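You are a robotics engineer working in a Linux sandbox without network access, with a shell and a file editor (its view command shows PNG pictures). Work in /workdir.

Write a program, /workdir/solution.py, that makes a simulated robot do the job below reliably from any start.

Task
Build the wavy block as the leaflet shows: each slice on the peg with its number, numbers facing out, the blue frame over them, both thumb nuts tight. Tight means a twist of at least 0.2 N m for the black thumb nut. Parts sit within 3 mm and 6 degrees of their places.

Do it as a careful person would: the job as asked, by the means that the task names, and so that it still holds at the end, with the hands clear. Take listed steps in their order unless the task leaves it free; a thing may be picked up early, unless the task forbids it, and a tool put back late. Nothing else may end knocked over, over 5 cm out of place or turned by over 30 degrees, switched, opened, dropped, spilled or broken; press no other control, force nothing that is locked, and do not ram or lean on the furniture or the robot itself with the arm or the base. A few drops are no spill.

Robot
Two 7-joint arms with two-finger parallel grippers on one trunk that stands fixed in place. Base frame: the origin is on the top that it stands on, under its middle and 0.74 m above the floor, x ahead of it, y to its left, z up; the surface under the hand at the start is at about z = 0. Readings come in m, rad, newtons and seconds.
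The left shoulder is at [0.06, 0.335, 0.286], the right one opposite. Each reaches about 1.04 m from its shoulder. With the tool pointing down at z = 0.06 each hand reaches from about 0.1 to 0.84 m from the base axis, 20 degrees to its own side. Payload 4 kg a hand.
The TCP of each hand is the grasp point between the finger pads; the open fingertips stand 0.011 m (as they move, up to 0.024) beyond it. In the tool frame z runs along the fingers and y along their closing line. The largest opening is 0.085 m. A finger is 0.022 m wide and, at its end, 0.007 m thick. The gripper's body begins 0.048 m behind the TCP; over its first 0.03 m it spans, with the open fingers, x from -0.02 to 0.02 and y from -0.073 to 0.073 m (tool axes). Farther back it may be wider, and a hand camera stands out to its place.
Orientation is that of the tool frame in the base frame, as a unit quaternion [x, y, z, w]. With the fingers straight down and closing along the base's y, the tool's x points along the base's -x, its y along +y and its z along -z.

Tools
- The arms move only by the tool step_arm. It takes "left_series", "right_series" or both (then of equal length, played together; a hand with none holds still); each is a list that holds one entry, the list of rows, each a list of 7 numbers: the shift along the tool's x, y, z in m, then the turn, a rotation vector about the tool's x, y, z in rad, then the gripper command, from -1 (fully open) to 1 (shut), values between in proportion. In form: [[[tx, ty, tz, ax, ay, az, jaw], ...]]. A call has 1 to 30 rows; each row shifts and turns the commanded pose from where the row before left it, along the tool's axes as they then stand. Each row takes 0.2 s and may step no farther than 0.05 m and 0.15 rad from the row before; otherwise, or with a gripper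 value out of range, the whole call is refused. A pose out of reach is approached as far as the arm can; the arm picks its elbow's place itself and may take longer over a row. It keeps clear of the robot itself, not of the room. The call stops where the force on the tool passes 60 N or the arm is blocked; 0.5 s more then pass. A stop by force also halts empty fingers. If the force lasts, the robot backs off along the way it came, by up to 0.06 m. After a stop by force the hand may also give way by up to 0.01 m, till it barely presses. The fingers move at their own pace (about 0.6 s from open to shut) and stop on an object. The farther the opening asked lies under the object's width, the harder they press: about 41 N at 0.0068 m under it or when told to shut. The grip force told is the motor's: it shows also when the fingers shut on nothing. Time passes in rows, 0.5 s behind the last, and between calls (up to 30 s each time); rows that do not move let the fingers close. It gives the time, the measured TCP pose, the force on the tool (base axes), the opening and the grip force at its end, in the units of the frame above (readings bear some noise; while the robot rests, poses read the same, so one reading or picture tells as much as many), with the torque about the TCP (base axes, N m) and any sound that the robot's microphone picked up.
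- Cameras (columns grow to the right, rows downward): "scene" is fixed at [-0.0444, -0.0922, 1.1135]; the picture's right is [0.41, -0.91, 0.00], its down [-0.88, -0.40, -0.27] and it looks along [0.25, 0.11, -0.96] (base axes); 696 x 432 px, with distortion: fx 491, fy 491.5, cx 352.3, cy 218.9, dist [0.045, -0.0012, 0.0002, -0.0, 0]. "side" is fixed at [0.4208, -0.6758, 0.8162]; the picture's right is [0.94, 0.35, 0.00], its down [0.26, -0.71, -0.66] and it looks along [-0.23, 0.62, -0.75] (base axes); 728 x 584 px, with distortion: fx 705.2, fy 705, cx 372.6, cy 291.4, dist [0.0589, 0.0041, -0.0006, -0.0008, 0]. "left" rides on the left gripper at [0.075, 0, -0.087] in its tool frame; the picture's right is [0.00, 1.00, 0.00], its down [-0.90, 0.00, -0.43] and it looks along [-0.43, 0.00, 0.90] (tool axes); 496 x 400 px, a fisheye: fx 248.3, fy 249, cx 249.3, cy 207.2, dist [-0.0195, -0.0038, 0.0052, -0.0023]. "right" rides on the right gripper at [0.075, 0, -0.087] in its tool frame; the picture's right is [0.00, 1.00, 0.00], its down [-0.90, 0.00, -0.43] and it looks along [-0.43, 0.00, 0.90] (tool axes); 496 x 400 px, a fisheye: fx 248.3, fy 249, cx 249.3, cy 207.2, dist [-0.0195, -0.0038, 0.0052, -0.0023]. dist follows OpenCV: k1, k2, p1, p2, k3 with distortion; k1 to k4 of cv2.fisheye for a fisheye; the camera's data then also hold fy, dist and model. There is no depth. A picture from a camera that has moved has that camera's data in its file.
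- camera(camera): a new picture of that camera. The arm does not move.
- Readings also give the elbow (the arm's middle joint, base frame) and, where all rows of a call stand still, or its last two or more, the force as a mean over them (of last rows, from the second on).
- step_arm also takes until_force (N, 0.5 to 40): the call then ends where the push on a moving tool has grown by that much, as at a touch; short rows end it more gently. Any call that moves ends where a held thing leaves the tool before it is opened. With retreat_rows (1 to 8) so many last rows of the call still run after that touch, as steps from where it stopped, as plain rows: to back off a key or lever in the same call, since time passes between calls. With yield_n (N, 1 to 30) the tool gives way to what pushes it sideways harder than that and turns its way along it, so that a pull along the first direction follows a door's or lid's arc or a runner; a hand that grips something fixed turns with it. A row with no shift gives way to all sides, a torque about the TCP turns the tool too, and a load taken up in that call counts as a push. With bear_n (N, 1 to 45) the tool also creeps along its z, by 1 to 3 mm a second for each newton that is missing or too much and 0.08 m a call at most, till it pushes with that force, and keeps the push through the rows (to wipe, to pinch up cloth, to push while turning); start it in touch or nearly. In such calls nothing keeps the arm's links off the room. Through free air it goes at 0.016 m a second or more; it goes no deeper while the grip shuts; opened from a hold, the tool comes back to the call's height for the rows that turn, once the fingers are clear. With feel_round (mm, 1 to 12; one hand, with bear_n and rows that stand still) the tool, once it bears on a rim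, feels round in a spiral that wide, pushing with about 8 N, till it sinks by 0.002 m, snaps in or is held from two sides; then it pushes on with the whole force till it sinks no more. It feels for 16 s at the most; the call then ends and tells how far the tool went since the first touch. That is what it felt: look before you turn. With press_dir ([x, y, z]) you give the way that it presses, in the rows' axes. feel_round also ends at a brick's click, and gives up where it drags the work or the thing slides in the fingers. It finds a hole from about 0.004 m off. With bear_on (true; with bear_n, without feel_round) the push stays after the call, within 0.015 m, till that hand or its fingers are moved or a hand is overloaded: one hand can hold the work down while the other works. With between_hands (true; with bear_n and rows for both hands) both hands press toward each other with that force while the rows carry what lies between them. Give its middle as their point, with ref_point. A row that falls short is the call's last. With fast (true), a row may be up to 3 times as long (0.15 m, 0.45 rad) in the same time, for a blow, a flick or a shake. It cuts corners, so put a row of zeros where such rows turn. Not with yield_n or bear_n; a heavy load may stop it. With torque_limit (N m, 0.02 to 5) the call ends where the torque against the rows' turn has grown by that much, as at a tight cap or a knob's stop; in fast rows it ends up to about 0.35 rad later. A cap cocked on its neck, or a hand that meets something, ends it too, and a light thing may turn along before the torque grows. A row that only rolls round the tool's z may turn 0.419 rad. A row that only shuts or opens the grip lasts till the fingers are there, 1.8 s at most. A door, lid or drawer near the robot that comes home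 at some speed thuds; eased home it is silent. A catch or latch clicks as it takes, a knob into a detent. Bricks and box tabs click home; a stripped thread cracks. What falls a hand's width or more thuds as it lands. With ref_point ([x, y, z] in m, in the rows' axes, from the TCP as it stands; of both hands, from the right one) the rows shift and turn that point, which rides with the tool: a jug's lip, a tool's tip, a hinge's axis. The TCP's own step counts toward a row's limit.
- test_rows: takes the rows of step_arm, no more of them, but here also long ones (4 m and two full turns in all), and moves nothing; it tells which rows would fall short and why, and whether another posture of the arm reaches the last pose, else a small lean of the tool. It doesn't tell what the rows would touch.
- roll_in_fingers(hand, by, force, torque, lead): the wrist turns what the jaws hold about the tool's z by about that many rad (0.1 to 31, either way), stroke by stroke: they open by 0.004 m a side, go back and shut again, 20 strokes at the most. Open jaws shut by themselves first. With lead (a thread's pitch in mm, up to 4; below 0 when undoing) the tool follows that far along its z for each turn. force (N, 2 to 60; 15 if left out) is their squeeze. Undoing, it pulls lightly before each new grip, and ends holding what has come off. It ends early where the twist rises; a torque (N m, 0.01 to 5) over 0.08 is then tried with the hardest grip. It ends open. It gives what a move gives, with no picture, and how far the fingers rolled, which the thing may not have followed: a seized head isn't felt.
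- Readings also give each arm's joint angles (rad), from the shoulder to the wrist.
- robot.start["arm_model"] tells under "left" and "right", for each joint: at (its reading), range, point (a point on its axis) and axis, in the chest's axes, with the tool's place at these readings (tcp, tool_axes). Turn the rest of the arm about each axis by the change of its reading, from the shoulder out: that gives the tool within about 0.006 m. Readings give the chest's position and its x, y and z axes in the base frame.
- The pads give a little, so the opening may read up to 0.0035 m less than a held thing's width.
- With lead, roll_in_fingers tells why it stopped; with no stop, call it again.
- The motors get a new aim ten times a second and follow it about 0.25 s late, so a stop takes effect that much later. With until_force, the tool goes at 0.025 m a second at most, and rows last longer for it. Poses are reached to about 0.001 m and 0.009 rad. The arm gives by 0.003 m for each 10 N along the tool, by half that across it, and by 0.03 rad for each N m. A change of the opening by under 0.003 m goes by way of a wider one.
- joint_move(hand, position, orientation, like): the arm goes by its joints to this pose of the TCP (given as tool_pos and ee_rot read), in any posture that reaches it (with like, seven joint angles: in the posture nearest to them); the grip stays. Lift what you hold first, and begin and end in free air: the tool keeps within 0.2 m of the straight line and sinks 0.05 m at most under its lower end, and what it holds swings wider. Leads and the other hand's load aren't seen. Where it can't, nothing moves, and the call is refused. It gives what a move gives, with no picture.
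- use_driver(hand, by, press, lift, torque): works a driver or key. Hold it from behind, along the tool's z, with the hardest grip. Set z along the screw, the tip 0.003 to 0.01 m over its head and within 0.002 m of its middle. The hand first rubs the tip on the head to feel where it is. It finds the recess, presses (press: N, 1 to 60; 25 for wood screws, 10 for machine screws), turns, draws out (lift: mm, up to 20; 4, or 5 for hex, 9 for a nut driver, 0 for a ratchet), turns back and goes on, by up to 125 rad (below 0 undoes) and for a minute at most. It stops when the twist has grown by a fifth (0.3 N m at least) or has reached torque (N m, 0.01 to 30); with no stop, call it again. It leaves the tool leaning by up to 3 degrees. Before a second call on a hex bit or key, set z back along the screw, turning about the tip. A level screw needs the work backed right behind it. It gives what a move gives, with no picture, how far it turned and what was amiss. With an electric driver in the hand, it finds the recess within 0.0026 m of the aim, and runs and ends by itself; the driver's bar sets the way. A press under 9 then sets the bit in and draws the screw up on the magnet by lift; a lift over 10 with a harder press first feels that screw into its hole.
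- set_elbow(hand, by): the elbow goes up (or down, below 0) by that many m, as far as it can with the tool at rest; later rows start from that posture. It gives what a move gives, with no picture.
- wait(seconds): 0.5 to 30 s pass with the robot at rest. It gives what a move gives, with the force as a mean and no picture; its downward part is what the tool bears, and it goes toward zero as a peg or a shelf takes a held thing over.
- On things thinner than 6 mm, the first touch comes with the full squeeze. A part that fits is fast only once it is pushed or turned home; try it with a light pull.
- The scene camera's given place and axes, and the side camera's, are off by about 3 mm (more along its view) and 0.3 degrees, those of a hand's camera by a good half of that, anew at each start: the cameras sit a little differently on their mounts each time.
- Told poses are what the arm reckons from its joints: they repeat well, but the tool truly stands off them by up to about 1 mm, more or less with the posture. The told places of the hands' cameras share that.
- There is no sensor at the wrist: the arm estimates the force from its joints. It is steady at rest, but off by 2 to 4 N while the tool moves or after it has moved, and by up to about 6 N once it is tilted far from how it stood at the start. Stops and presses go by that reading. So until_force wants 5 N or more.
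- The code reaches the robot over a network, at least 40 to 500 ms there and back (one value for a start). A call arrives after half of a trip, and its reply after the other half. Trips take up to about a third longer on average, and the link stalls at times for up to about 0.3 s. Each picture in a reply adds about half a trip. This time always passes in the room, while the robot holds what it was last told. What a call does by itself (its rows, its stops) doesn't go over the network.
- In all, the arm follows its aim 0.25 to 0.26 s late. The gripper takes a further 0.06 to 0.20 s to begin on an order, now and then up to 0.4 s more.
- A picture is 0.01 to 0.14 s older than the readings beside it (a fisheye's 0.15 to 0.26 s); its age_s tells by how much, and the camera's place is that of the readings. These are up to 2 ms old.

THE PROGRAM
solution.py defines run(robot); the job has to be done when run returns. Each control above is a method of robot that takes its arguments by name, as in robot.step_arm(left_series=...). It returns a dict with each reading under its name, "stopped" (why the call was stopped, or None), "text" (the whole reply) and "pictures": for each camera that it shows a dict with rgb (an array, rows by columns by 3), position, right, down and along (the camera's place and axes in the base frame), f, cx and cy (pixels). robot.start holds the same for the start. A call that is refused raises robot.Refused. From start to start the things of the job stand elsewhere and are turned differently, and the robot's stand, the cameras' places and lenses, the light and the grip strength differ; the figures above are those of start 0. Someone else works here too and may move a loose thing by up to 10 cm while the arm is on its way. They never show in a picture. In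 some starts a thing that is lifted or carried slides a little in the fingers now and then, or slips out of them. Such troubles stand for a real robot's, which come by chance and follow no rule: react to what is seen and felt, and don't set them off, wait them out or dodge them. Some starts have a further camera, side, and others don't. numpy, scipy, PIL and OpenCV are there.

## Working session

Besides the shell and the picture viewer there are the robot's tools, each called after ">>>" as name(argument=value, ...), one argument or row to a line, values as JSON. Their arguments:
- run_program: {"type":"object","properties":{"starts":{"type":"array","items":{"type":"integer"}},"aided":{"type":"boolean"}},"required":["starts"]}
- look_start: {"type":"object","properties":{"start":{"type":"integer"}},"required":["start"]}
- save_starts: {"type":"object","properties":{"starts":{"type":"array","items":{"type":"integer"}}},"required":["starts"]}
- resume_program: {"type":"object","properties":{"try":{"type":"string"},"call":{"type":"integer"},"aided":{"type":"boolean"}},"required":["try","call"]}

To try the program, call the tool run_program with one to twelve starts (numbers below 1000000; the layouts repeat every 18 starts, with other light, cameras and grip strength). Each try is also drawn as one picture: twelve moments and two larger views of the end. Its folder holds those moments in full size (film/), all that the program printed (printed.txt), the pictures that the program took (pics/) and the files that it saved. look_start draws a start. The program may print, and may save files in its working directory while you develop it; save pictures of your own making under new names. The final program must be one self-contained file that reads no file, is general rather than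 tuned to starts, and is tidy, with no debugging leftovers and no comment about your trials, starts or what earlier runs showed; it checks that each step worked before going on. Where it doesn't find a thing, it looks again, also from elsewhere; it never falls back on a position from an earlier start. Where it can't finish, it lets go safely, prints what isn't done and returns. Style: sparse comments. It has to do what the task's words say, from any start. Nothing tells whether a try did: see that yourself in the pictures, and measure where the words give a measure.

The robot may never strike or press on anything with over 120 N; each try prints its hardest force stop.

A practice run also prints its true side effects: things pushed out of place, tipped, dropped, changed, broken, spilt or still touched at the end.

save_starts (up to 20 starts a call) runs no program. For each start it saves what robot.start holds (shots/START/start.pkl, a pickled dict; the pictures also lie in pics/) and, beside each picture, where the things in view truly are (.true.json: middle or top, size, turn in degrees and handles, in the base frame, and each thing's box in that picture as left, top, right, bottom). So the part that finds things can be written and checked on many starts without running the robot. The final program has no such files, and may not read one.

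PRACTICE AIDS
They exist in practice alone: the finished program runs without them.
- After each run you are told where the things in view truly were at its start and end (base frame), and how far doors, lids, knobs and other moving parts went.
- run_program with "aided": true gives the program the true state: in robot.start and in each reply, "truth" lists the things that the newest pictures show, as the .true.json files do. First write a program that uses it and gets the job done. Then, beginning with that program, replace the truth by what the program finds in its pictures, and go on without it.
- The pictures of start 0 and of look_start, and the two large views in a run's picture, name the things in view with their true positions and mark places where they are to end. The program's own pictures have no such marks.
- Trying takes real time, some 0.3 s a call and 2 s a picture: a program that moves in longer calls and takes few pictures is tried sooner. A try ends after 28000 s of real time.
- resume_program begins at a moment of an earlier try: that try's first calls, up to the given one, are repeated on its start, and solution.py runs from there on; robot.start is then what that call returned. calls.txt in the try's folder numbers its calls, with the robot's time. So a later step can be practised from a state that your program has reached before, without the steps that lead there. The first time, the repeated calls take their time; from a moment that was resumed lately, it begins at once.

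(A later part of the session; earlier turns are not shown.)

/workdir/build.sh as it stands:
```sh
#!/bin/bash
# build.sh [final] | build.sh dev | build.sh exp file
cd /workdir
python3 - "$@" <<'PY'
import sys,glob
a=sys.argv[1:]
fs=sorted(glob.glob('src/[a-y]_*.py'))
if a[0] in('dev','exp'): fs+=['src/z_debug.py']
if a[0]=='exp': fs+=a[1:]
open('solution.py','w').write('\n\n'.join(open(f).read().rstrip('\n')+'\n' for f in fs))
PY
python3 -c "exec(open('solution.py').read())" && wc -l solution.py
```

```bash
cd /workdir; cat src/i_job.py
```

```text
# ---------------------------------------------------------------- the job

IN_HAND = np.array([0.01, 0.003, 0.01, 0.05, 0.2, 0.05])
PLATE_PLAY = np.array([0.001, 0.001, 0.001, 0.004, 0.004, 0.004])
PEGS = {n: pose(X * (n - 4.5) * PITCH * MM) for n in SLICES}
FRAME_SEAT = pose(Z * FOOT * MM)
NUT_SEATS = [pose(np.array([side * STUD, 0, FOOT + FRAME_HEIGHT]) * MM) for side in (-1, 1)]
# Its bevelled edges make a slice look this much farther from the camera than it is.
BEVEL = pose((-0.0008, 0, -0.0006))
NUT_TORQUE, NUT_TIGHT, NUT_OPENING, NUT_STANDOFF = 0.34, 0.28, 0.034, 0.031
ATTEMPTS = 8


class Changed(Trouble):
    """The thing is not where, or not what, the plan took it for."""


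class Job:
    def __init__(self, robot):
        self.scene = Scene()
        self.rig = Rig(robot, self.scene)
        self.planner = Planner(self.rig)
        self.plate_for = {}
        self.tight = set()

    @property
    def plate(self):
        return self.scene.of("plate")[0]

    def build(self):
        for camera in ("scene", *HANDS):
            self.scene.see(self.rig.read(camera, self.rig.state["pictures"][camera]))
        self.search(lambda: self.scene.of("plate") and self.scene.of("leaflet"))
        if not self.scene.of("plate"):
            raise Hopeless("the base plate was not found")
        for hand in HANDS:
            self.persist(self.calibrate, hand)
        self.search(lambda: not self.scene.missing())
        for number in SLICES:
            self.persist(self.add_slice, number)
        self.persist(self.add_frame)
        for _ in NUT_SEATS:
            self.persist(self.add_nut)
        for hand in HANDS:
            self.rig.line(hand, raised(self.rig.aim[hand], max(0.22 - self.rig.tool(hand)[2, 3], 0)))

    def persist(self, step, *arguments):
        for attempt in range(ATTEMPTS):
            try:
                if attempt:
                    self.free_hands()
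                while self.scene.fallen:
                    self.hunt(self.scene.fallen.pop())
                return step(*arguments)
            except Trouble as trouble:
                print(f"setback: {trouble}")
        raise Hopeless("too many setbacks")

    def undone(self):
        placed = [t.number or t.kind for t in self.scene.things if t.home is not None]
        left = [f"slice {n}" for n in SLICES if n not in placed] + ["the frame"] * ("frame" not in placed)
        return left + ["a thumb nut"] * (len(NUT_SEATS) - len(self.tight))

    # Looking

    def look(self, camera, focus=None):
        picture = self.rig.picture(camera)
        self.scene.see(picture, focus)
        return picture

    def lookouts(self):
        """Tool poses from which the hands' cameras cover the table."""
        views = [(0.3, 0.0, 0.0), (0.3, 0.9, 0.0), (0.3, -0.8, 0.0), (0.35, 0.4, np.pi), (0.35, -0.5, np.pi),
                 (0.27, 1.7, 0.0), (0.4, -1.1, 0.6), (0.3, 0.5, 1.6), (0.3, -0.4, -1.6)]
        for (radius, bearing, camera), (hand, side) in itertools.product(views, zip(HANDS, (1, -1))):
            place = self.rig.arms[hand].shoulder * (1, 1, 0) + radius * turn(Z * side * bearing) @ X
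            yield hand, tool_down(place + Z * 0.3, side * (bearing + camera))

    def survey(self, near=None):
        """Pictures from one place after another, the nearest first."""
        views = list(self.lookouts())
        if near is not None:
            hand = min(HANDS, key=lambda h: np.linalg.norm(self.rig.tool(h)[:3, 3] - near))
            views.sort(key=lambda view: np.linalg.norm(view[1][:3, 3] - near))
            views[:0] = [(hand, tool_down((*near[:2], 0.2), yaw_of(self.rig.tool(hand)) + yaw)) for yaw in steps(2)]
        for hand, T in views:
            q, cost = self.rig.posture(hand, [T], (WIDEST,))
            if cost < np.inf and self.rig.try_to_go(hand, q):
                yield self.rig.picture(hand)
                yield self.rig.picture("scene")

    def search(self, found, near=None):
        if not found():
            for picture in self.survey(near):
                self.scene.see(picture)
                if found():
                    return

    def circle(self, place):
        """Close pictures of a place from up to three sides."""
        options = {hand: [] for hand in HANDS}
        for hand, yaw, (height, back) in itertools.product(HANDS, steps(9), ((0.15, 0.02), (0.2, 0.08))):
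            q, cost = self.rig.posture(hand, [tool_down((*place[:2], height), yaw) @ pose(X * back)], (WIDEST,))
            options[hand] += [(cost + 8 * back, yaw, q)] * bool(cost < np.inf)
        hand = max(HANDS, key=lambda h: sum(np.exp(-option[0]) for option in options[h]))
        pictures, sides = [], []
        for _, yaw, q in sorted(options[hand], key=lambda option: option[0]):
            if len(sides) < 3 and all(abs(wrap(yaw - side)) > 1.3 for side in sides) and self.rig.try_to_go(hand, q):
                pictures.append(self.rig.picture(hand))
                sides.append(yaw)
        return pictures

    def hunt(self, kind):
        """Looks for a thing that may have fallen or been knocked over, and closely at whatever could be it."""
        scene, near = self.scene, self.scene.last_seen
        absent = [n for n in SLICES if all(t.number != n for t in scene.of("slice"))] or list(SLICES)
        hunt = Hunt(scene, kind, {"slice": [SLICES[n] for n in absent], "frame": [FRAME], "nut": [NUT]}[kind])
        clues, checked = [], []
        for count, picture in enumerate(self.survey(near)):
            scene.review(picture)
            clues += hunt.clues(picture)
            for merit, place in sorted(clues, key=lambda clue: -clue[0]):
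                if merit > 0.78 - 0.02 * count and all(np.linalg.norm(place - other) > 0.03 for other in checked):
                    checked.append(place)
                    pictures = self.circle(place)
                    thing = len(pictures) > 1 and hunt.locate(pictures, place)
                    if thing:
                        thing.votes[[n - 1 for n in SLICES if SLICES[n] is thing.shape]] = 0.05
                        scene.things.append(thing)
                        return self.look("scene")

    def find(self, kind, number=None):
        def candidates():
            return [t for t in self.scene.of(kind) if t.loose and t.number == number]

        if not candidates():
            self.look("scene")
            self.search(candidates, self.scene.last_seen)
        for _ in range(2):
            if not candidates():
                self.hunt(kind)
        if not candidates():
            raise Hopeless(f"{kind} {number} was not found" if number else f"no {kind} was found")
        return min(candidates(), key=lambda t: (t.astray, t.blur))

    def calibrate(self, hand):
        """Measures the plate, and the camera's seat on the hand, from four sides."""
        rig, plate, postures = self.rig, self.plate, []
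        for yaw in steps(4):
            options = [plate.T @ pose((shift, 0, 0.12)) @ flat(0, 0, yaw) @ tool_down(-0.02 * X, 0) for shift in (0, 0.04, -0.04)]
            options = [rig.posture(hand, [T], (WIDEST,)) for T in options]
            postures += [q for q, cost in options if cost < np.inf][:1]
        if len(postures) < 3:
            raise Trouble(f"the {hand} hand cannot reach over the plate")
        postures.sort(key=lambda q: q[6], reverse=bool(rig.joints(hand)[6] > 0))
        rig.make_room(hand, postures)
        pictures = []
        for q in postures:
            rig.travel(hand, q)
            pictures.append(rig.picture(hand) if pictures else self.look(hand))
        T, mount, support = fit_mount(plate.T, pictures, self.scene.others(plate))
        if support < 0.7:
            raise Trouble(f"the {hand} camera does not see the plate clearly")
        plate.T, plate.blur, self.plate_for[hand], rig.mount[hand] = T, 0.0, T, mount
        self.look("scene")

    def adopt(self, hand):
        """The arms disagree a little on where things are; takes this one's word."""
        self.plate.T = self.plate_for[hand]
        for thing in self.scene.things:
            if thing.home is not None:
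                thing.T = self.plate.T @ thing.home

    def plate_in(self, picture):
        T, support, _ = fit(PLATE, self.plate.T, [picture], PLATE_PLAY, (3, 2, 1.5), self.scene.others(self.plate))
        return T if support > 0.45 else self.plate.T

    # Taking and letting go

    def fetch(self, thing, plan):
        rig, hand, hold = self.rig, plan.hand, plan.grasp
        self.adopt(hand)
        planned, number = thing.T, thing.number
        rig.go(hand, plan.pick, hold.opening)
        self.look(hand, thing)
        shift, angle = gap(planned, thing.T)
        if thing not in self.scene.things or thing.number != number or shift > 0.02 or angle > 0.25:
            raise Changed(f"the {thing.kind} is not as it seemed")
        if self.planner.reach(hand, thing, thing.T, hold)[1] == np.inf:
            raise Changed(f"no room for the hand at the {thing.kind}")
        fingers = hand_balls(hold.opening)
        lowest = (apply(thing.T @ hold.pose, fingers[:, :3])[:, 2] - fingers[:, 3]).min()
        top = apply(thing.T, box_rim(thing.shape.hull))[..., 2].max()
        for height in (min(top + 0.008 - lowest, 0.06), 0):
            if not rig.line(hand, over(thing.T @ hold.pose, height), **({} if height else {"until_force": 10})):
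                raise Trouble(f"the fingers met something over the {thing.kind}")
            planned, picture = thing.T, rig.picture(hand)
            self.scene.follow(thing, picture, True)
            shift, angle = gap(planned, thing.T)
            if thing not in self.scene.things or shift > 0.004 or angle > 0.08 + 0.2 * thing.astray:
                raise Changed(f"the {thing.kind} has moved")
        rig.grip(hand, 0)
        if abs(rig.width(hand) - hold.width) > 0.003:
            rig.grip(hand, hold.opening)
            raise Trouble(f"the fingers did not close on the {thing.kind} as they should")
        how = {"until_force": 15} if thing.astray else {}
        thing.hand, thing.grip, thing.hold = hand, inv(hold.pose), hold
        if not rig.line(hand, over(rig.aim[hand], HOVER), **how):
            raise Trouble(f"the {thing.kind} is caught on something")

    def measure_grip(self, thing, picture):
        """Finds where the thing sits in the fingers, in case it has slid."""
        tool, best = picture.tool, (None, -1.0)
        slides = [(0, 0, 0)] + sorted(itertools.product((0, -0.005, 0.005), (0, 0.005, 0.01), (0, -0.17, 0.17)),
                                      key=lambda slide: np.count_nonzero(slide))[1:]
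        for x, z, angle in slides:
            T, support, _ = fit(thing.shape, tool @ twist([x, 0, z, 0, angle, 0]) @ thing.grip, [picture], IN_HAND,
                                others=self.scene.others(thing, self.plate), axes=tool[:3, :3])
            best = max(best, (T, support), key=lambda result: result[1])
            if best[1] > 0.7:
                break
        if best[1] < 0.45:
            return False
        thing.T, thing.grip = best[0], inv(tool) @ best[0]
        return True

    def release(self, thing, T):
        rig, hand = self.rig, thing.hand
        thing.hand, thing.T, thing.blur = None, T, 0.001
        rig.grip(hand, min(thing.hold.opening, thing.hold.width + 0.014))
        rig.line(hand, raised(rig.aim[hand], HOVER))

    def set_down(self, thing, spot, place):
        rig, hand = self.rig, thing.hand
        rig.go(hand, place)
        picture = self.look(hand)
        if rig.room_distance(apply(spot, thing.shape.balls[:, :3]), floor=-1).min() < 0.018:
            raise Changed("the free spot is taken")
        if thing.kind != "nut":
            self.measure_grip(thing, picture)
        rig.line(hand, raised(spot, 0.015) @ inv(thing.grip))
        if thing.kind != "nut":
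            self.measure_grip(thing, rig.picture(hand))
        rig.line(hand, raised(spot, 0.008) @ inv(thing.grip))
        rig.line(hand, raised(rig.aim[hand], -0.012), step=0.003, until_force=6)
        self.release(thing, spot)

    def pull_clear(self, thing):
        """Draws the thing out of a tight place and finds it again; tells whether there was a way to do so."""
        rig, way = self.rig, self.planner.pull(thing)
        if way is None:
            return False
        hand, q, touch, shift = way
        self.adopt(hand)
        rig.go(hand, q, 0)
        if rig.line(hand, drawn_back(touch, 0.012), until_force=8):
            rig.line(hand, raised(touch, -0.008), step=0.002, until_force=6)
        if rig.state["stopped"]:
            rig.line(hand, raised(rig.aim[hand], -0.001))
            rig.line(hand, pose(shift) @ rig.aim[hand], step=0.005, until_force=20)
            thing.T = pose((rig.tool(hand) - touch)[:3, 3] * (1, 1, 0)) @ thing.T
        rig.line(hand, drawn_back(rig.aim[hand]))
        self.scene.forget(thing)
        self.hunt(thing.kind)
        return True

    def free_hands(self):
        """Lifts the hands clear and sets down what they hold."""
        rig = self.rig
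        for hand in HANDS:
            thing, rise = rig.held(hand), 0.13 - rig.tool(hand)[2, 3]
            rig.aim[hand] = rig.tool(hand)
            if rise > 0.02 and not rig.line(hand, over(rig.aim[hand], rise), step=0.02, until_force=15) and thing:
                self.release(thing, rig.tool(hand) @ thing.grip)
            elif thing:
                hold = thing.hold._replace(pose=inv(thing.grip))
                spot, place = self.planner.setting_down(hand, thing, hold)
                if spot is None:
                    raise Trouble(f"no free spot for the {thing.kind}")
                self.set_down(thing, spot, place)

    def bring(self, kind, number, homes):
        """Gets the thing into a hand and over its home on the plate."""
        for _ in range(2 * ATTEMPTS):
            thing = self.find(kind, number)
            plan = self.planner.plan(thing, homes)
            if plan is None and self.pull_clear(thing):
                continue
            plan = plan or self.planner.clearing(thing)
            home = inv(self.plate.T) @ plan.goal
            if self.take(plan):
                if plan.final:
                    self.rig.go(plan.hand, plan.place)
                    return thing, home
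                self.set_down(plan.thing, plan.goal, plan.place)
        raise Trouble(f"the {kind} could not be picked up")

    def take(self, plan):
        """Tells whether the thing is in the hand; if it was not as planned, the scene is brought up to date."""
        thing = plan.thing
        try:
            self.fetch(thing, plan)
            return True
        except Changed as change:
            print(f"planning anew: {change}")
            self.planner.failures[thing, plan.hand, plan.grasp.name] += 0.1
        except Trouble:
            self.planner.failures[thing, plan.hand, plan.grasp.name] += 1
            raise
        self.free_hands()
        if thing.astray and thing not in self.scene.things:
            self.hunt(thing.kind)
        else:
            self.look(plan.hand)
        return False

    # Fitting

    def sight(self, thing, home):
        """The thing's home as the hand's camera sees it, and the commanded tool pose in the thing's frame."""
        picture = self.rig.picture(thing.hand)
        if not self.measure_grip(thing, picture):
            raise Trouble(f"the {thing.kind} cannot be made out in the fingers")
        shift, angle = gap(inv(thing.grip), thing.hold.pose)
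        if angle > 0.4 or shift > 0.015:
            raise Trouble(f"the {thing.kind} has slid too far in the fingers")
        goal = self.plate_in(picture) @ home @ (BEVEL if thing.kind == "slice" else np.eye(4))
        return goal, inv(thing.T) @ self.rig.aim[thing.hand]

    def line_up(self, thing, home, height):
        for _ in range(3):
            goal, tool = self.sight(thing, home)
            error = untwist(inv(goal @ pose(Z * height)) @ thing.T)
            self.rig.line(thing.hand, goal @ pose(Z * height) @ tool)
            if np.linalg.norm(error[:2]) < 0.0012 and np.linalg.norm(error[3:]) < 0.02:
                break

    def press_home(self, thing, home, height):
        """Lowers the lined-up thing from the given height and tells whether it has come to sit on its home."""
        rig, hand = self.rig, thing.hand
        seated = rig.tool(hand)[2, 3] - height
        rig.line(hand, raised(rig.aim[hand], -height - 0.003), step=0.003, until_force=9)
        if rig.tool(hand)[2, 3] > seated + 0.002:
            rig.feel(hand)
        goal, _ = self.sight(thing, home)
        error = untwist(inv(goal) @ thing.T)
        return np.abs(error[:3]).max() < 0.002 and np.linalg.norm(error[3:]) < 0.06

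    def seat(self, thing, home, height):
        for _ in range(4):
            self.line_up(thing, home, height)
            if self.press_home(thing, home, height):
                break
            rise = height - (inv(self.plate.T @ home) @ thing.T)[2, 3]
            self.rig.line(thing.hand, raised(self.rig.aim[thing.hand], max(rise, 0.002)))
        else:
            raise Trouble(f"the {thing.kind} does not go onto its place")
        hand = thing.hand
        self.release(thing, self.plate.T @ home)
        picture = self.rig.picture(hand)
        goal = self.plate_in(picture) @ home
        T, support, _ = fit(thing.shape, goal, [picture], ANYHOW, others=self.scene.others(thing, self.plate))
        shift, angle = gap(goal, T)
        if support < 0.4 or shift > 0.003 or angle > 0.08:
            thing.T = T
            raise Trouble(f"the {thing.kind} did not stay on its place")
        thing.home = home

    def add_slice(self, number):
        thing, home = self.bring("slice", number, [PEGS[number]])
        goal, tool = self.sight(thing, home)
        self.rig.line(thing.hand, goal @ pose((0.004, 0, 0.08)) @ tool)
        self.rig.line(thing.hand, goal @ pose((0.003, 0, 0.013)) @ tool, until_force=10)
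        self.seat(thing, home, 0.011)

    def add_frame(self):
        thing, home = self.bring("frame", None, [FRAME_SEAT])
        self.line_up(thing, home, 0.067)
        if not self.rig.line(thing.hand, raised(self.rig.aim[thing.hand], -0.041), until_force=9):
            raise Trouble("the frame does not pass over the slices")
        self.seat(thing, home, 0.026)

    # The nuts

    def measure_nut(self, nut, picture):
        shift, contrast = find_hole(picture, picture.tool @ nut.grip, (0.007, 0.007))
        if contrast < 0.1:
            raise Trouble("the nut cannot be made out in the fingers")
        nut.grip = nut.grip @ pose(shift)
        nut.T = picture.tool @ nut.grip

    def start_nut(self, nut, home):
        """Sets the nut on its stud, turns it and tells whether the thread holds against a light pull."""
        rig, hand = self.rig, nut.hand
        tip = home @ pose(Z * (STUD_TOP - FOOT - FRAME_HEIGHT) * MM)
        rig.line(hand, self.plate.T @ tip @ pose(Z * 0.022) @ inv(nut.grip))
        for height in (0.012, 0.005):
            picture = rig.picture(hand)
            self.measure_nut(nut, picture)
            above = self.plate_in(picture) @ tip @ pose(Z * height) @ inv(nut.T) @ rig.aim[hand]
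            if not rig.line(hand, above, step=0.005, until_force=8):
                raise Trouble("the nut meets something over the stud")
        rig.line(hand, raised(rig.aim[hand], -0.011), step=0.002, until_force=6)
        rig.twirl(hand, nut.grip[:3, 3])
        started = rig.tool(hand)[2, 3]
        rig.line(hand, raised(rig.aim[hand], 0.007), step=0.001, until_force=7)
        return rig.tool(hand)[2, 3] < started + 0.003

    def tighten(self, nut, hand):
        rig, seat = self.rig, self.plate.T @ nut.home
        rig.grip(hand, NUT_OPENING)
        for squeeze in (20, 20, 20, 40, 60, 60, 60):
            rig.line(hand, tool_down(apply(seat, Z * NUT_STANDOFF), yaw_of(rig.tool(hand))), step=0.005, until_force=10)
            if rig.roll(hand, NUT_TORQUE, squeeze) >= NUT_TIGHT:
                break
        else:
            raise Trouble("the nut does not get tight")
        if self.nut_height(nut, rig.picture(hand)) > 0.0025:
            raise Trouble("the nut jams above the frame")
        self.tight.add(nut)
        rig.line(hand, raised(rig.aim[hand], HOVER))

    def nut_height(self, nut, picture):
        """How far the nut on a stud stands above the frame."""
        seat, heights = self.plate_in(picture) @ nut.home, np.arange(-0.002, 0.011, 0.0005)
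        return heights[np.argmax([find_hole(picture, raised(seat, h), (0.0003, 0.0003))[1] for h in heights])]

    def add_nut(self):
        started = [t for t in self.scene.of("nut") if t.home is not None]
        nut = next((t for t in started if t not in self.tight), None)
        if nut is None:
            nut, home = self.bring("nut", None, [s for s in NUT_SEATS if all(gap(t.home, s)[0] > 0.01 for t in started)])
            hand = nut.hand
            if not self.start_nut(nut, home):
                raise Trouble("the nut's thread did not catch")
            nut.hand, nut.home, nut.T = None, home, self.plate.T @ home
        else:
            placings = {hand: self.planner.placing(hand, nut, [nut.home]) for hand in HANDS}
            hand = min(HANDS, key=lambda h: placings[h][0])
            self.adopt(hand)
            self.rig.go(hand, placings[hand][1], NUT_OPENING)
        self.tighten(nut, hand)


def run(robot):
    job = Job(robot)
    for part in (job.build, job.free_hands):
        try:
            part()
        except Exception as trouble:
            print(f"giving up: {trouble}")
    print("not done: " + ", ".join(job.undone()) if job.undone() else "the block is built")
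```

```bash
cd /workdir; cat src/z_debug.py; cat exp5.py; cat exp_resume.py exp6.py; cat ed.py
```

```text
import pickle, time, traceback
np.set_printoptions(precision=4, suppress=True, linewidth=220)
_read, _call = Rig.read, Rig.call
import builtins
def print(*a):
    with open('log.txt', 'a') as f: builtins.print(*a, file=f)
    if str(a[0]).startswith(('setback', 'planning', 'giving', 'not done', 'the block', 'the hands', 'Traceback', 'EXP')): builtins.print(*(str(x)[-400:] for x in a))
_n = [0, 0]
def _mm(T):
    v = untwist(T); return f'[{v[0]*1e3:.1f} {v[1]*1e3:.1f} {v[2]*1e3:.1f} | {np.degrees(v[3]):.1f} {np.degrees(v[4]):.1f} {np.degrees(v[5]):.1f}]'
def _things(sc):
    return [dict(kind=t.kind, number=t.number, T=t.T, hand=t.hand, grip=t.grip, home=t.home, blur=t.blur, votes=t.votes.copy(), hold=t.hold and tuple(t.hold),
                 shape=next((n for n in SLICES if SLICES[n] is t.shape), None)) for t in sc.things]
def _dread(self, camera, data):
    p = _read(self, camera, data)
    _n[0] += 1
    pickle.dump(dict(data=data, balls=p.balls, hand=p.hand, T=p.T, state={k: v for k, v in self.state.items() if k not in ('pictures',)}, aim=self.aim, mount=self.mount, opening=self.opening,
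                     things=_things(self.scene), table=self.scene.table, bare=self.scene.bare, fallen=self.scene.fallen, call=_n[1], plate_for=_job[0].plate_for if _job else {}), open(f'p{_n[0]:03d}.pkl', 'wb'))
    print(f'   picture p{_n[0]:03d} {camera} (#{_n[1]}) cpu={time.process_time():.0f}')
    return p
def _dcall(self, control, **a):
    _n[1] += 1
    robot = self.robot
    class Spy:
        Refused = robot.Refused
        def __getattr__(_, name):
            def f(**a):
                try: r = getattr(robot, name)(**a)
                except robot.Refused as e:
                    print(f'   REFUSED {name} {e}'); _n[1] -= 1; raise
                h = a.get('hand') or ('left' if 'left_series' in a else 'right')
                if control != 'camera':
                    extra = {k: v for k, v in a.items() if not k.endswith('series') and k not in ('hand', 'position', 'orientation', 'like', 'ref_point')}
                    known = ('stopped', 'text', 'time_s', 'truth', 'pictures', 'chest position', 'chest axes')
                    more = {k: v for k, v in r.items() if k not in known and not k.startswith(('left_', 'right_')) and 'joints allow' not in k}
                    print(f"   #{_n[1]} {r.get('time_s')} {control} {h} {extra or ''} p={r.get(h + '_tool_pos')} F={r.get(h + '_ft_force')} w={r.get(h + '_gripper_width')} q7={r.get(h + '_joint angles')[6]}",
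                          (r['stopped'] or '').replace('the force on the tool changed by as much as was asked; the commanded pose now lies on the row', 'TOUCH')[:260], {k: v for k, v in more.items() if not k.startswith('stopped')} or '')
                return r
            return f
    self.robot = Spy()
    try: return _call(self, control, **a)
    finally: self.robot = robot
Rig.read, Rig.call = _dread, _dcall
_job = []
def _wrap(cls, name, before=None, after=None):
    f = getattr(cls, name)
    def g(self, *a, **k):
        c = before(self, *a, **k) if before else None
        r = f(self, *a, **k)
        if after: after(self, r, c, *a, **k)
        return r
    setattr(cls, name, g)
def _desc(t): return f'{t.kind}{t.number or ""}({t.T[0,3]:.3f},{t.T[1,3]:.3f},{np.degrees(yaw_of(t.T)):.0f}{"" if upright(t.T) or t.kind == "leaflet" else " LYING"})'
_wrap(Job, '__init__', after=lambda s, r, c, *a: _job.append(s))
def _seen(s, r, c, *a, **k):
    new = [_desc(t) for t in s.things if t not in c]; gone = [_desc(t) for t in c if t not in s.things]
    if new or gone: print('     see: new', new, 'gone', gone, 'missing', s.missing())
_wrap(Hunt, 'clues', after=lambda s, r, c, p: print('     clues', [(round(float(m), 2), p[:2].round(3).tolist()) for m, p in sorted(r, key=lambda c: -c[0])[:6]]))
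_wrap(Hunt, 'locate', after=lambda s, r, c, ps, p: print('LOCATED', p, r and (_desc(r), r.middle, 'tilt', np.degrees(np.arccos(r.T[2, 2])).round())))
_wrap(Scene, 'review', lambda s, *a, **k: list(s.things), _seen)
_wrap(Scene, 'see', lambda s, *a, **k: list(s.things), _seen)
def _followed(s, r, c, t, p, focus):
    if focus: print(f'     follow {_desc(t)} moved {_mm(inv(c) @ t.T)} there={t in s.things}' + (f' doubt={s.doubt(t):.2f}' if t.kind == 'slice' else ''), 'support %.2f' % _last[0])
_wrap(Scene, 'follow', lambda s, t, *a: t.T, _followed)
_wrap(Planner, 'plan', after=lambda s, p, c, t, h: print('NO PLAN' if p is None else f'PLAN {_desc(t)} {p.hand} {np.array(p.grasp.name)} final={p.final} goal={p.goal[:2,3]} q={p.pick} -> {p.place}'))
_wrap(Planner, 'pull', after=lambda s, r, c, t: print('NO PULL' if r is None else f'PULL {_desc(t)} {r[0]} tilt {np.degrees(np.arccos(-r[2][2, 2])):.0f} shift {r[3]}'))
_wrap(Planner, 'clearing', after=lambda s, p, c, t: print('CLEARING', p and (_desc(p.thing), p.hand, p.goal[:2, 3])))
_fit, _last = fit, [0, 0]
def fit(*a, **k):
    r = _fit(*a, **k); _last[0] = r[1]; _last[1] += 1; return r
_wrap(Job, 'measure_grip', lambda s, t, p: (t.grip, _last[1]), lambda s, r, c, t, p: print(f'     grip {r} off nominal {_mm(t.hold.pose @ t.grip)} support {_last[0]:.2f} fits {_last[1] - c[1]}'))
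_wrap(Job, 'plate_in', after=lambda s, r, c, p: print(f'     plate {_mm(inv(s.plate.T) @ r)} support {_last[0]:.2f}'))
_wrap(Job, 'sight', after=lambda s, r, c, t, h: print(f'     error {_mm(inv(r[0]) @ t.T)}'))
_wrap(Job, 'seat', after=lambda s, r, c, t, *a: print(f'SEATED {_desc(t)} support {_last[0]:.2f}'))
_wrap(Job, 'calibrate', after=lambda s, r, c, h: print(f'CALIBRATED {h} plate {_mm(s.plate.T)} mount {_mm(s.rig.mount[h])}'))
_find_hole = find_hole
def find_hole(*a):
    r = _find_hole(*a)
    if 0.001 < a[2][0] < 0.0075: print(f'     hole {r[0] * 1000} contrast {r[1]:.2f}')
    return r
_wrap(Job, 'nut_height', after=lambda s, r, c, *a: print(f'NUT HEIGHT {r * 1000:.1f}'))
def _swung(s, r, c, h, q):
    if np.abs(s.joints(h) - q).max() > 0.25: print('     OTHER POSTURE', q, s.joints(h))
_wrap(Rig, 'swing', after=_swung)
_build = Job.build
def _dbuild(self):
    try: _build(self)
    except (Trouble, Hopeless): raise
    except Exception:
        print(traceback.format_exc()); raise
Job.build = _dbuild
_rnd = [None]; _drops = []
_swing0 = Rig.swing
def _swing(self, hand, q):
    thing = self.held(hand)
    key = thing and (thing.number or thing.kind)
    if thing is None or key not in _drops or not upright(self.tool(hand) @ thing.grip):
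        return _swing0(self, hand, q)
    _drops.remove(key)
    r = _rnd[0]; start = self.joints(hand); f = r.uniform(0.35, 0.95)
    mid = start + f * (q - start)
    _swing0(self, hand, mid)
    d = self.arms[hand].forward([mid, mid + 0.02 * (q - start)])[0][:, :3, 3]; d = unit((d[1] - d[0]) * (1, 1, 0))
    step = r.uniform(0.008, 0.016); local = self.aim[hand][:3, :3].T @ d * step
    wide = 1 - 2 * min(thing.hold.width + 0.02, WIDEST) / WIDEST
    rows = [[*local.tolist(), 0, 0, 0, 1.0 if i < 1 else wide] for i in range(4)]
    self.call('step_arm', **{hand + '_series': [rows]})
    self.aim[hand] = self.tool(hand)
    print('EXP drop', key, self.tool(hand)[:3, 3], 'call', _n[1])
    self.grip(hand, 0)
Rig.swing = _swing
_run1 = run
def run(robot):
    r = _rnd[0] = np.random.default_rng(int(abs(robot.start['left_tool_pos'][0]) * 1e6))
    _drops.extend([int(r.integers(1, 4)), int(r.integers(4, 7)), int(r.integers(7, 9)), 'nut', 'nut'] + ['frame'] * int(r.integers(0, 2)))
    _run1(robot)
def _restore(robot, f):
    rec = pickle.load(open(f, 'rb'))
    now = dict(robot.start)
    class R2:
        Refused = robot.Refused
        start = {**rec['state'], **now}
        def __getattr__(_, n): return getattr(robot, n)
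    job = Job(R2()); sc, rig = job.scene, job.rig
    SH = {'plate': PLATE, 'leaflet': LEAFLET, 'frame': FRAME, 'nut': NUT}
    for d in rec['things']:
        t = Thing(d['kind'], SLICES[d['shape']] if d['kind'] == 'slice' else SH[d['kind']], d['T'])
        t.number, t.hand, t.grip, t.home, t.blur, t.votes = d['number'], d['hand'], d['grip'], d['home'], d['blur'], d['votes']
        t.hold = d['hold'] and Grasp(*d['hold']); sc.things.append(t)
        if t.kind == 'nut' and t.home is not None: job.tight.add(t)
    sc.table, sc.bare, sc.fallen = rec['table'], rec['bare'], rec['fallen']
    sc.number_slices()
    rig.mount, job.plate_for = rec['mount'], rec['plate_for']
    rig.opening = {h: 0.0 if rig.held(h) else rig.width(h) for h in HANDS}
    _n[1] = rec['call']; _n[0] = 500
    print('EXP resumed at', rec['call'], rec['state']['time_s'], now['time_s'])
    return job
def _rest(job, count=99):
    todo = [(job.add_slice, n) for n in SLICES if not any(t.number == n and t.home is not None for t in job.scene.things)]
    todo += [(job.add_frame,)] * (not any(t.home is not None for t in job.scene.of('frame'))) + [(job.add_nut,)] * (2 - len(job.tight))
    try:
        for step in todo[:count]: job.persist(*step)
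    except (Trouble, Hopeless) as e: print(f'giving up: {e}')
    except Exception: print(traceback.format_exc())
    print('not done:', job.undone())
def _which(robot):
    f = min(_CANDIDATES, key=lambda f: abs(pickle.load(open(f, 'rb'))['state']['time_s'] - robot.start['time_s']))
    print('EXP record', f)
    return f
_CANDIDATES = ['/workdir/runs/013_start1/p029.pkl', '/workdir/runs/013_start5/p043.pkl', '/workdir/runs/013_start4/p096.pkl']
def run(robot):
    _rest(_restore(robot, _which(robot)), 1)
def sub(f,a,b,n=1):
    f='/workdir/src/'+f if '/' not in f else f
    s=open(f).read(); assert a in s,(f,a); open(f,'w').write(s.replace(a,b) if n==0 else s.replace(a,b,n))
```

```bash
cd /workdir; rm -rf src_bak5; cp -r src src_bak5; ./build.sh dev; df -h /workdir | tail -1; du -sh runs; free -m; python3 -m pyflakes solution.py 2>/dev/null | head
```

```text
2172 solution.py
/dev/vda        252G  5.6G   76G   7% /
4.1G	runs
               total        used        free      shared  buff/cache   available
Mem:            3984         371        3466          13         383        3612
Swap:              0           0           0
```

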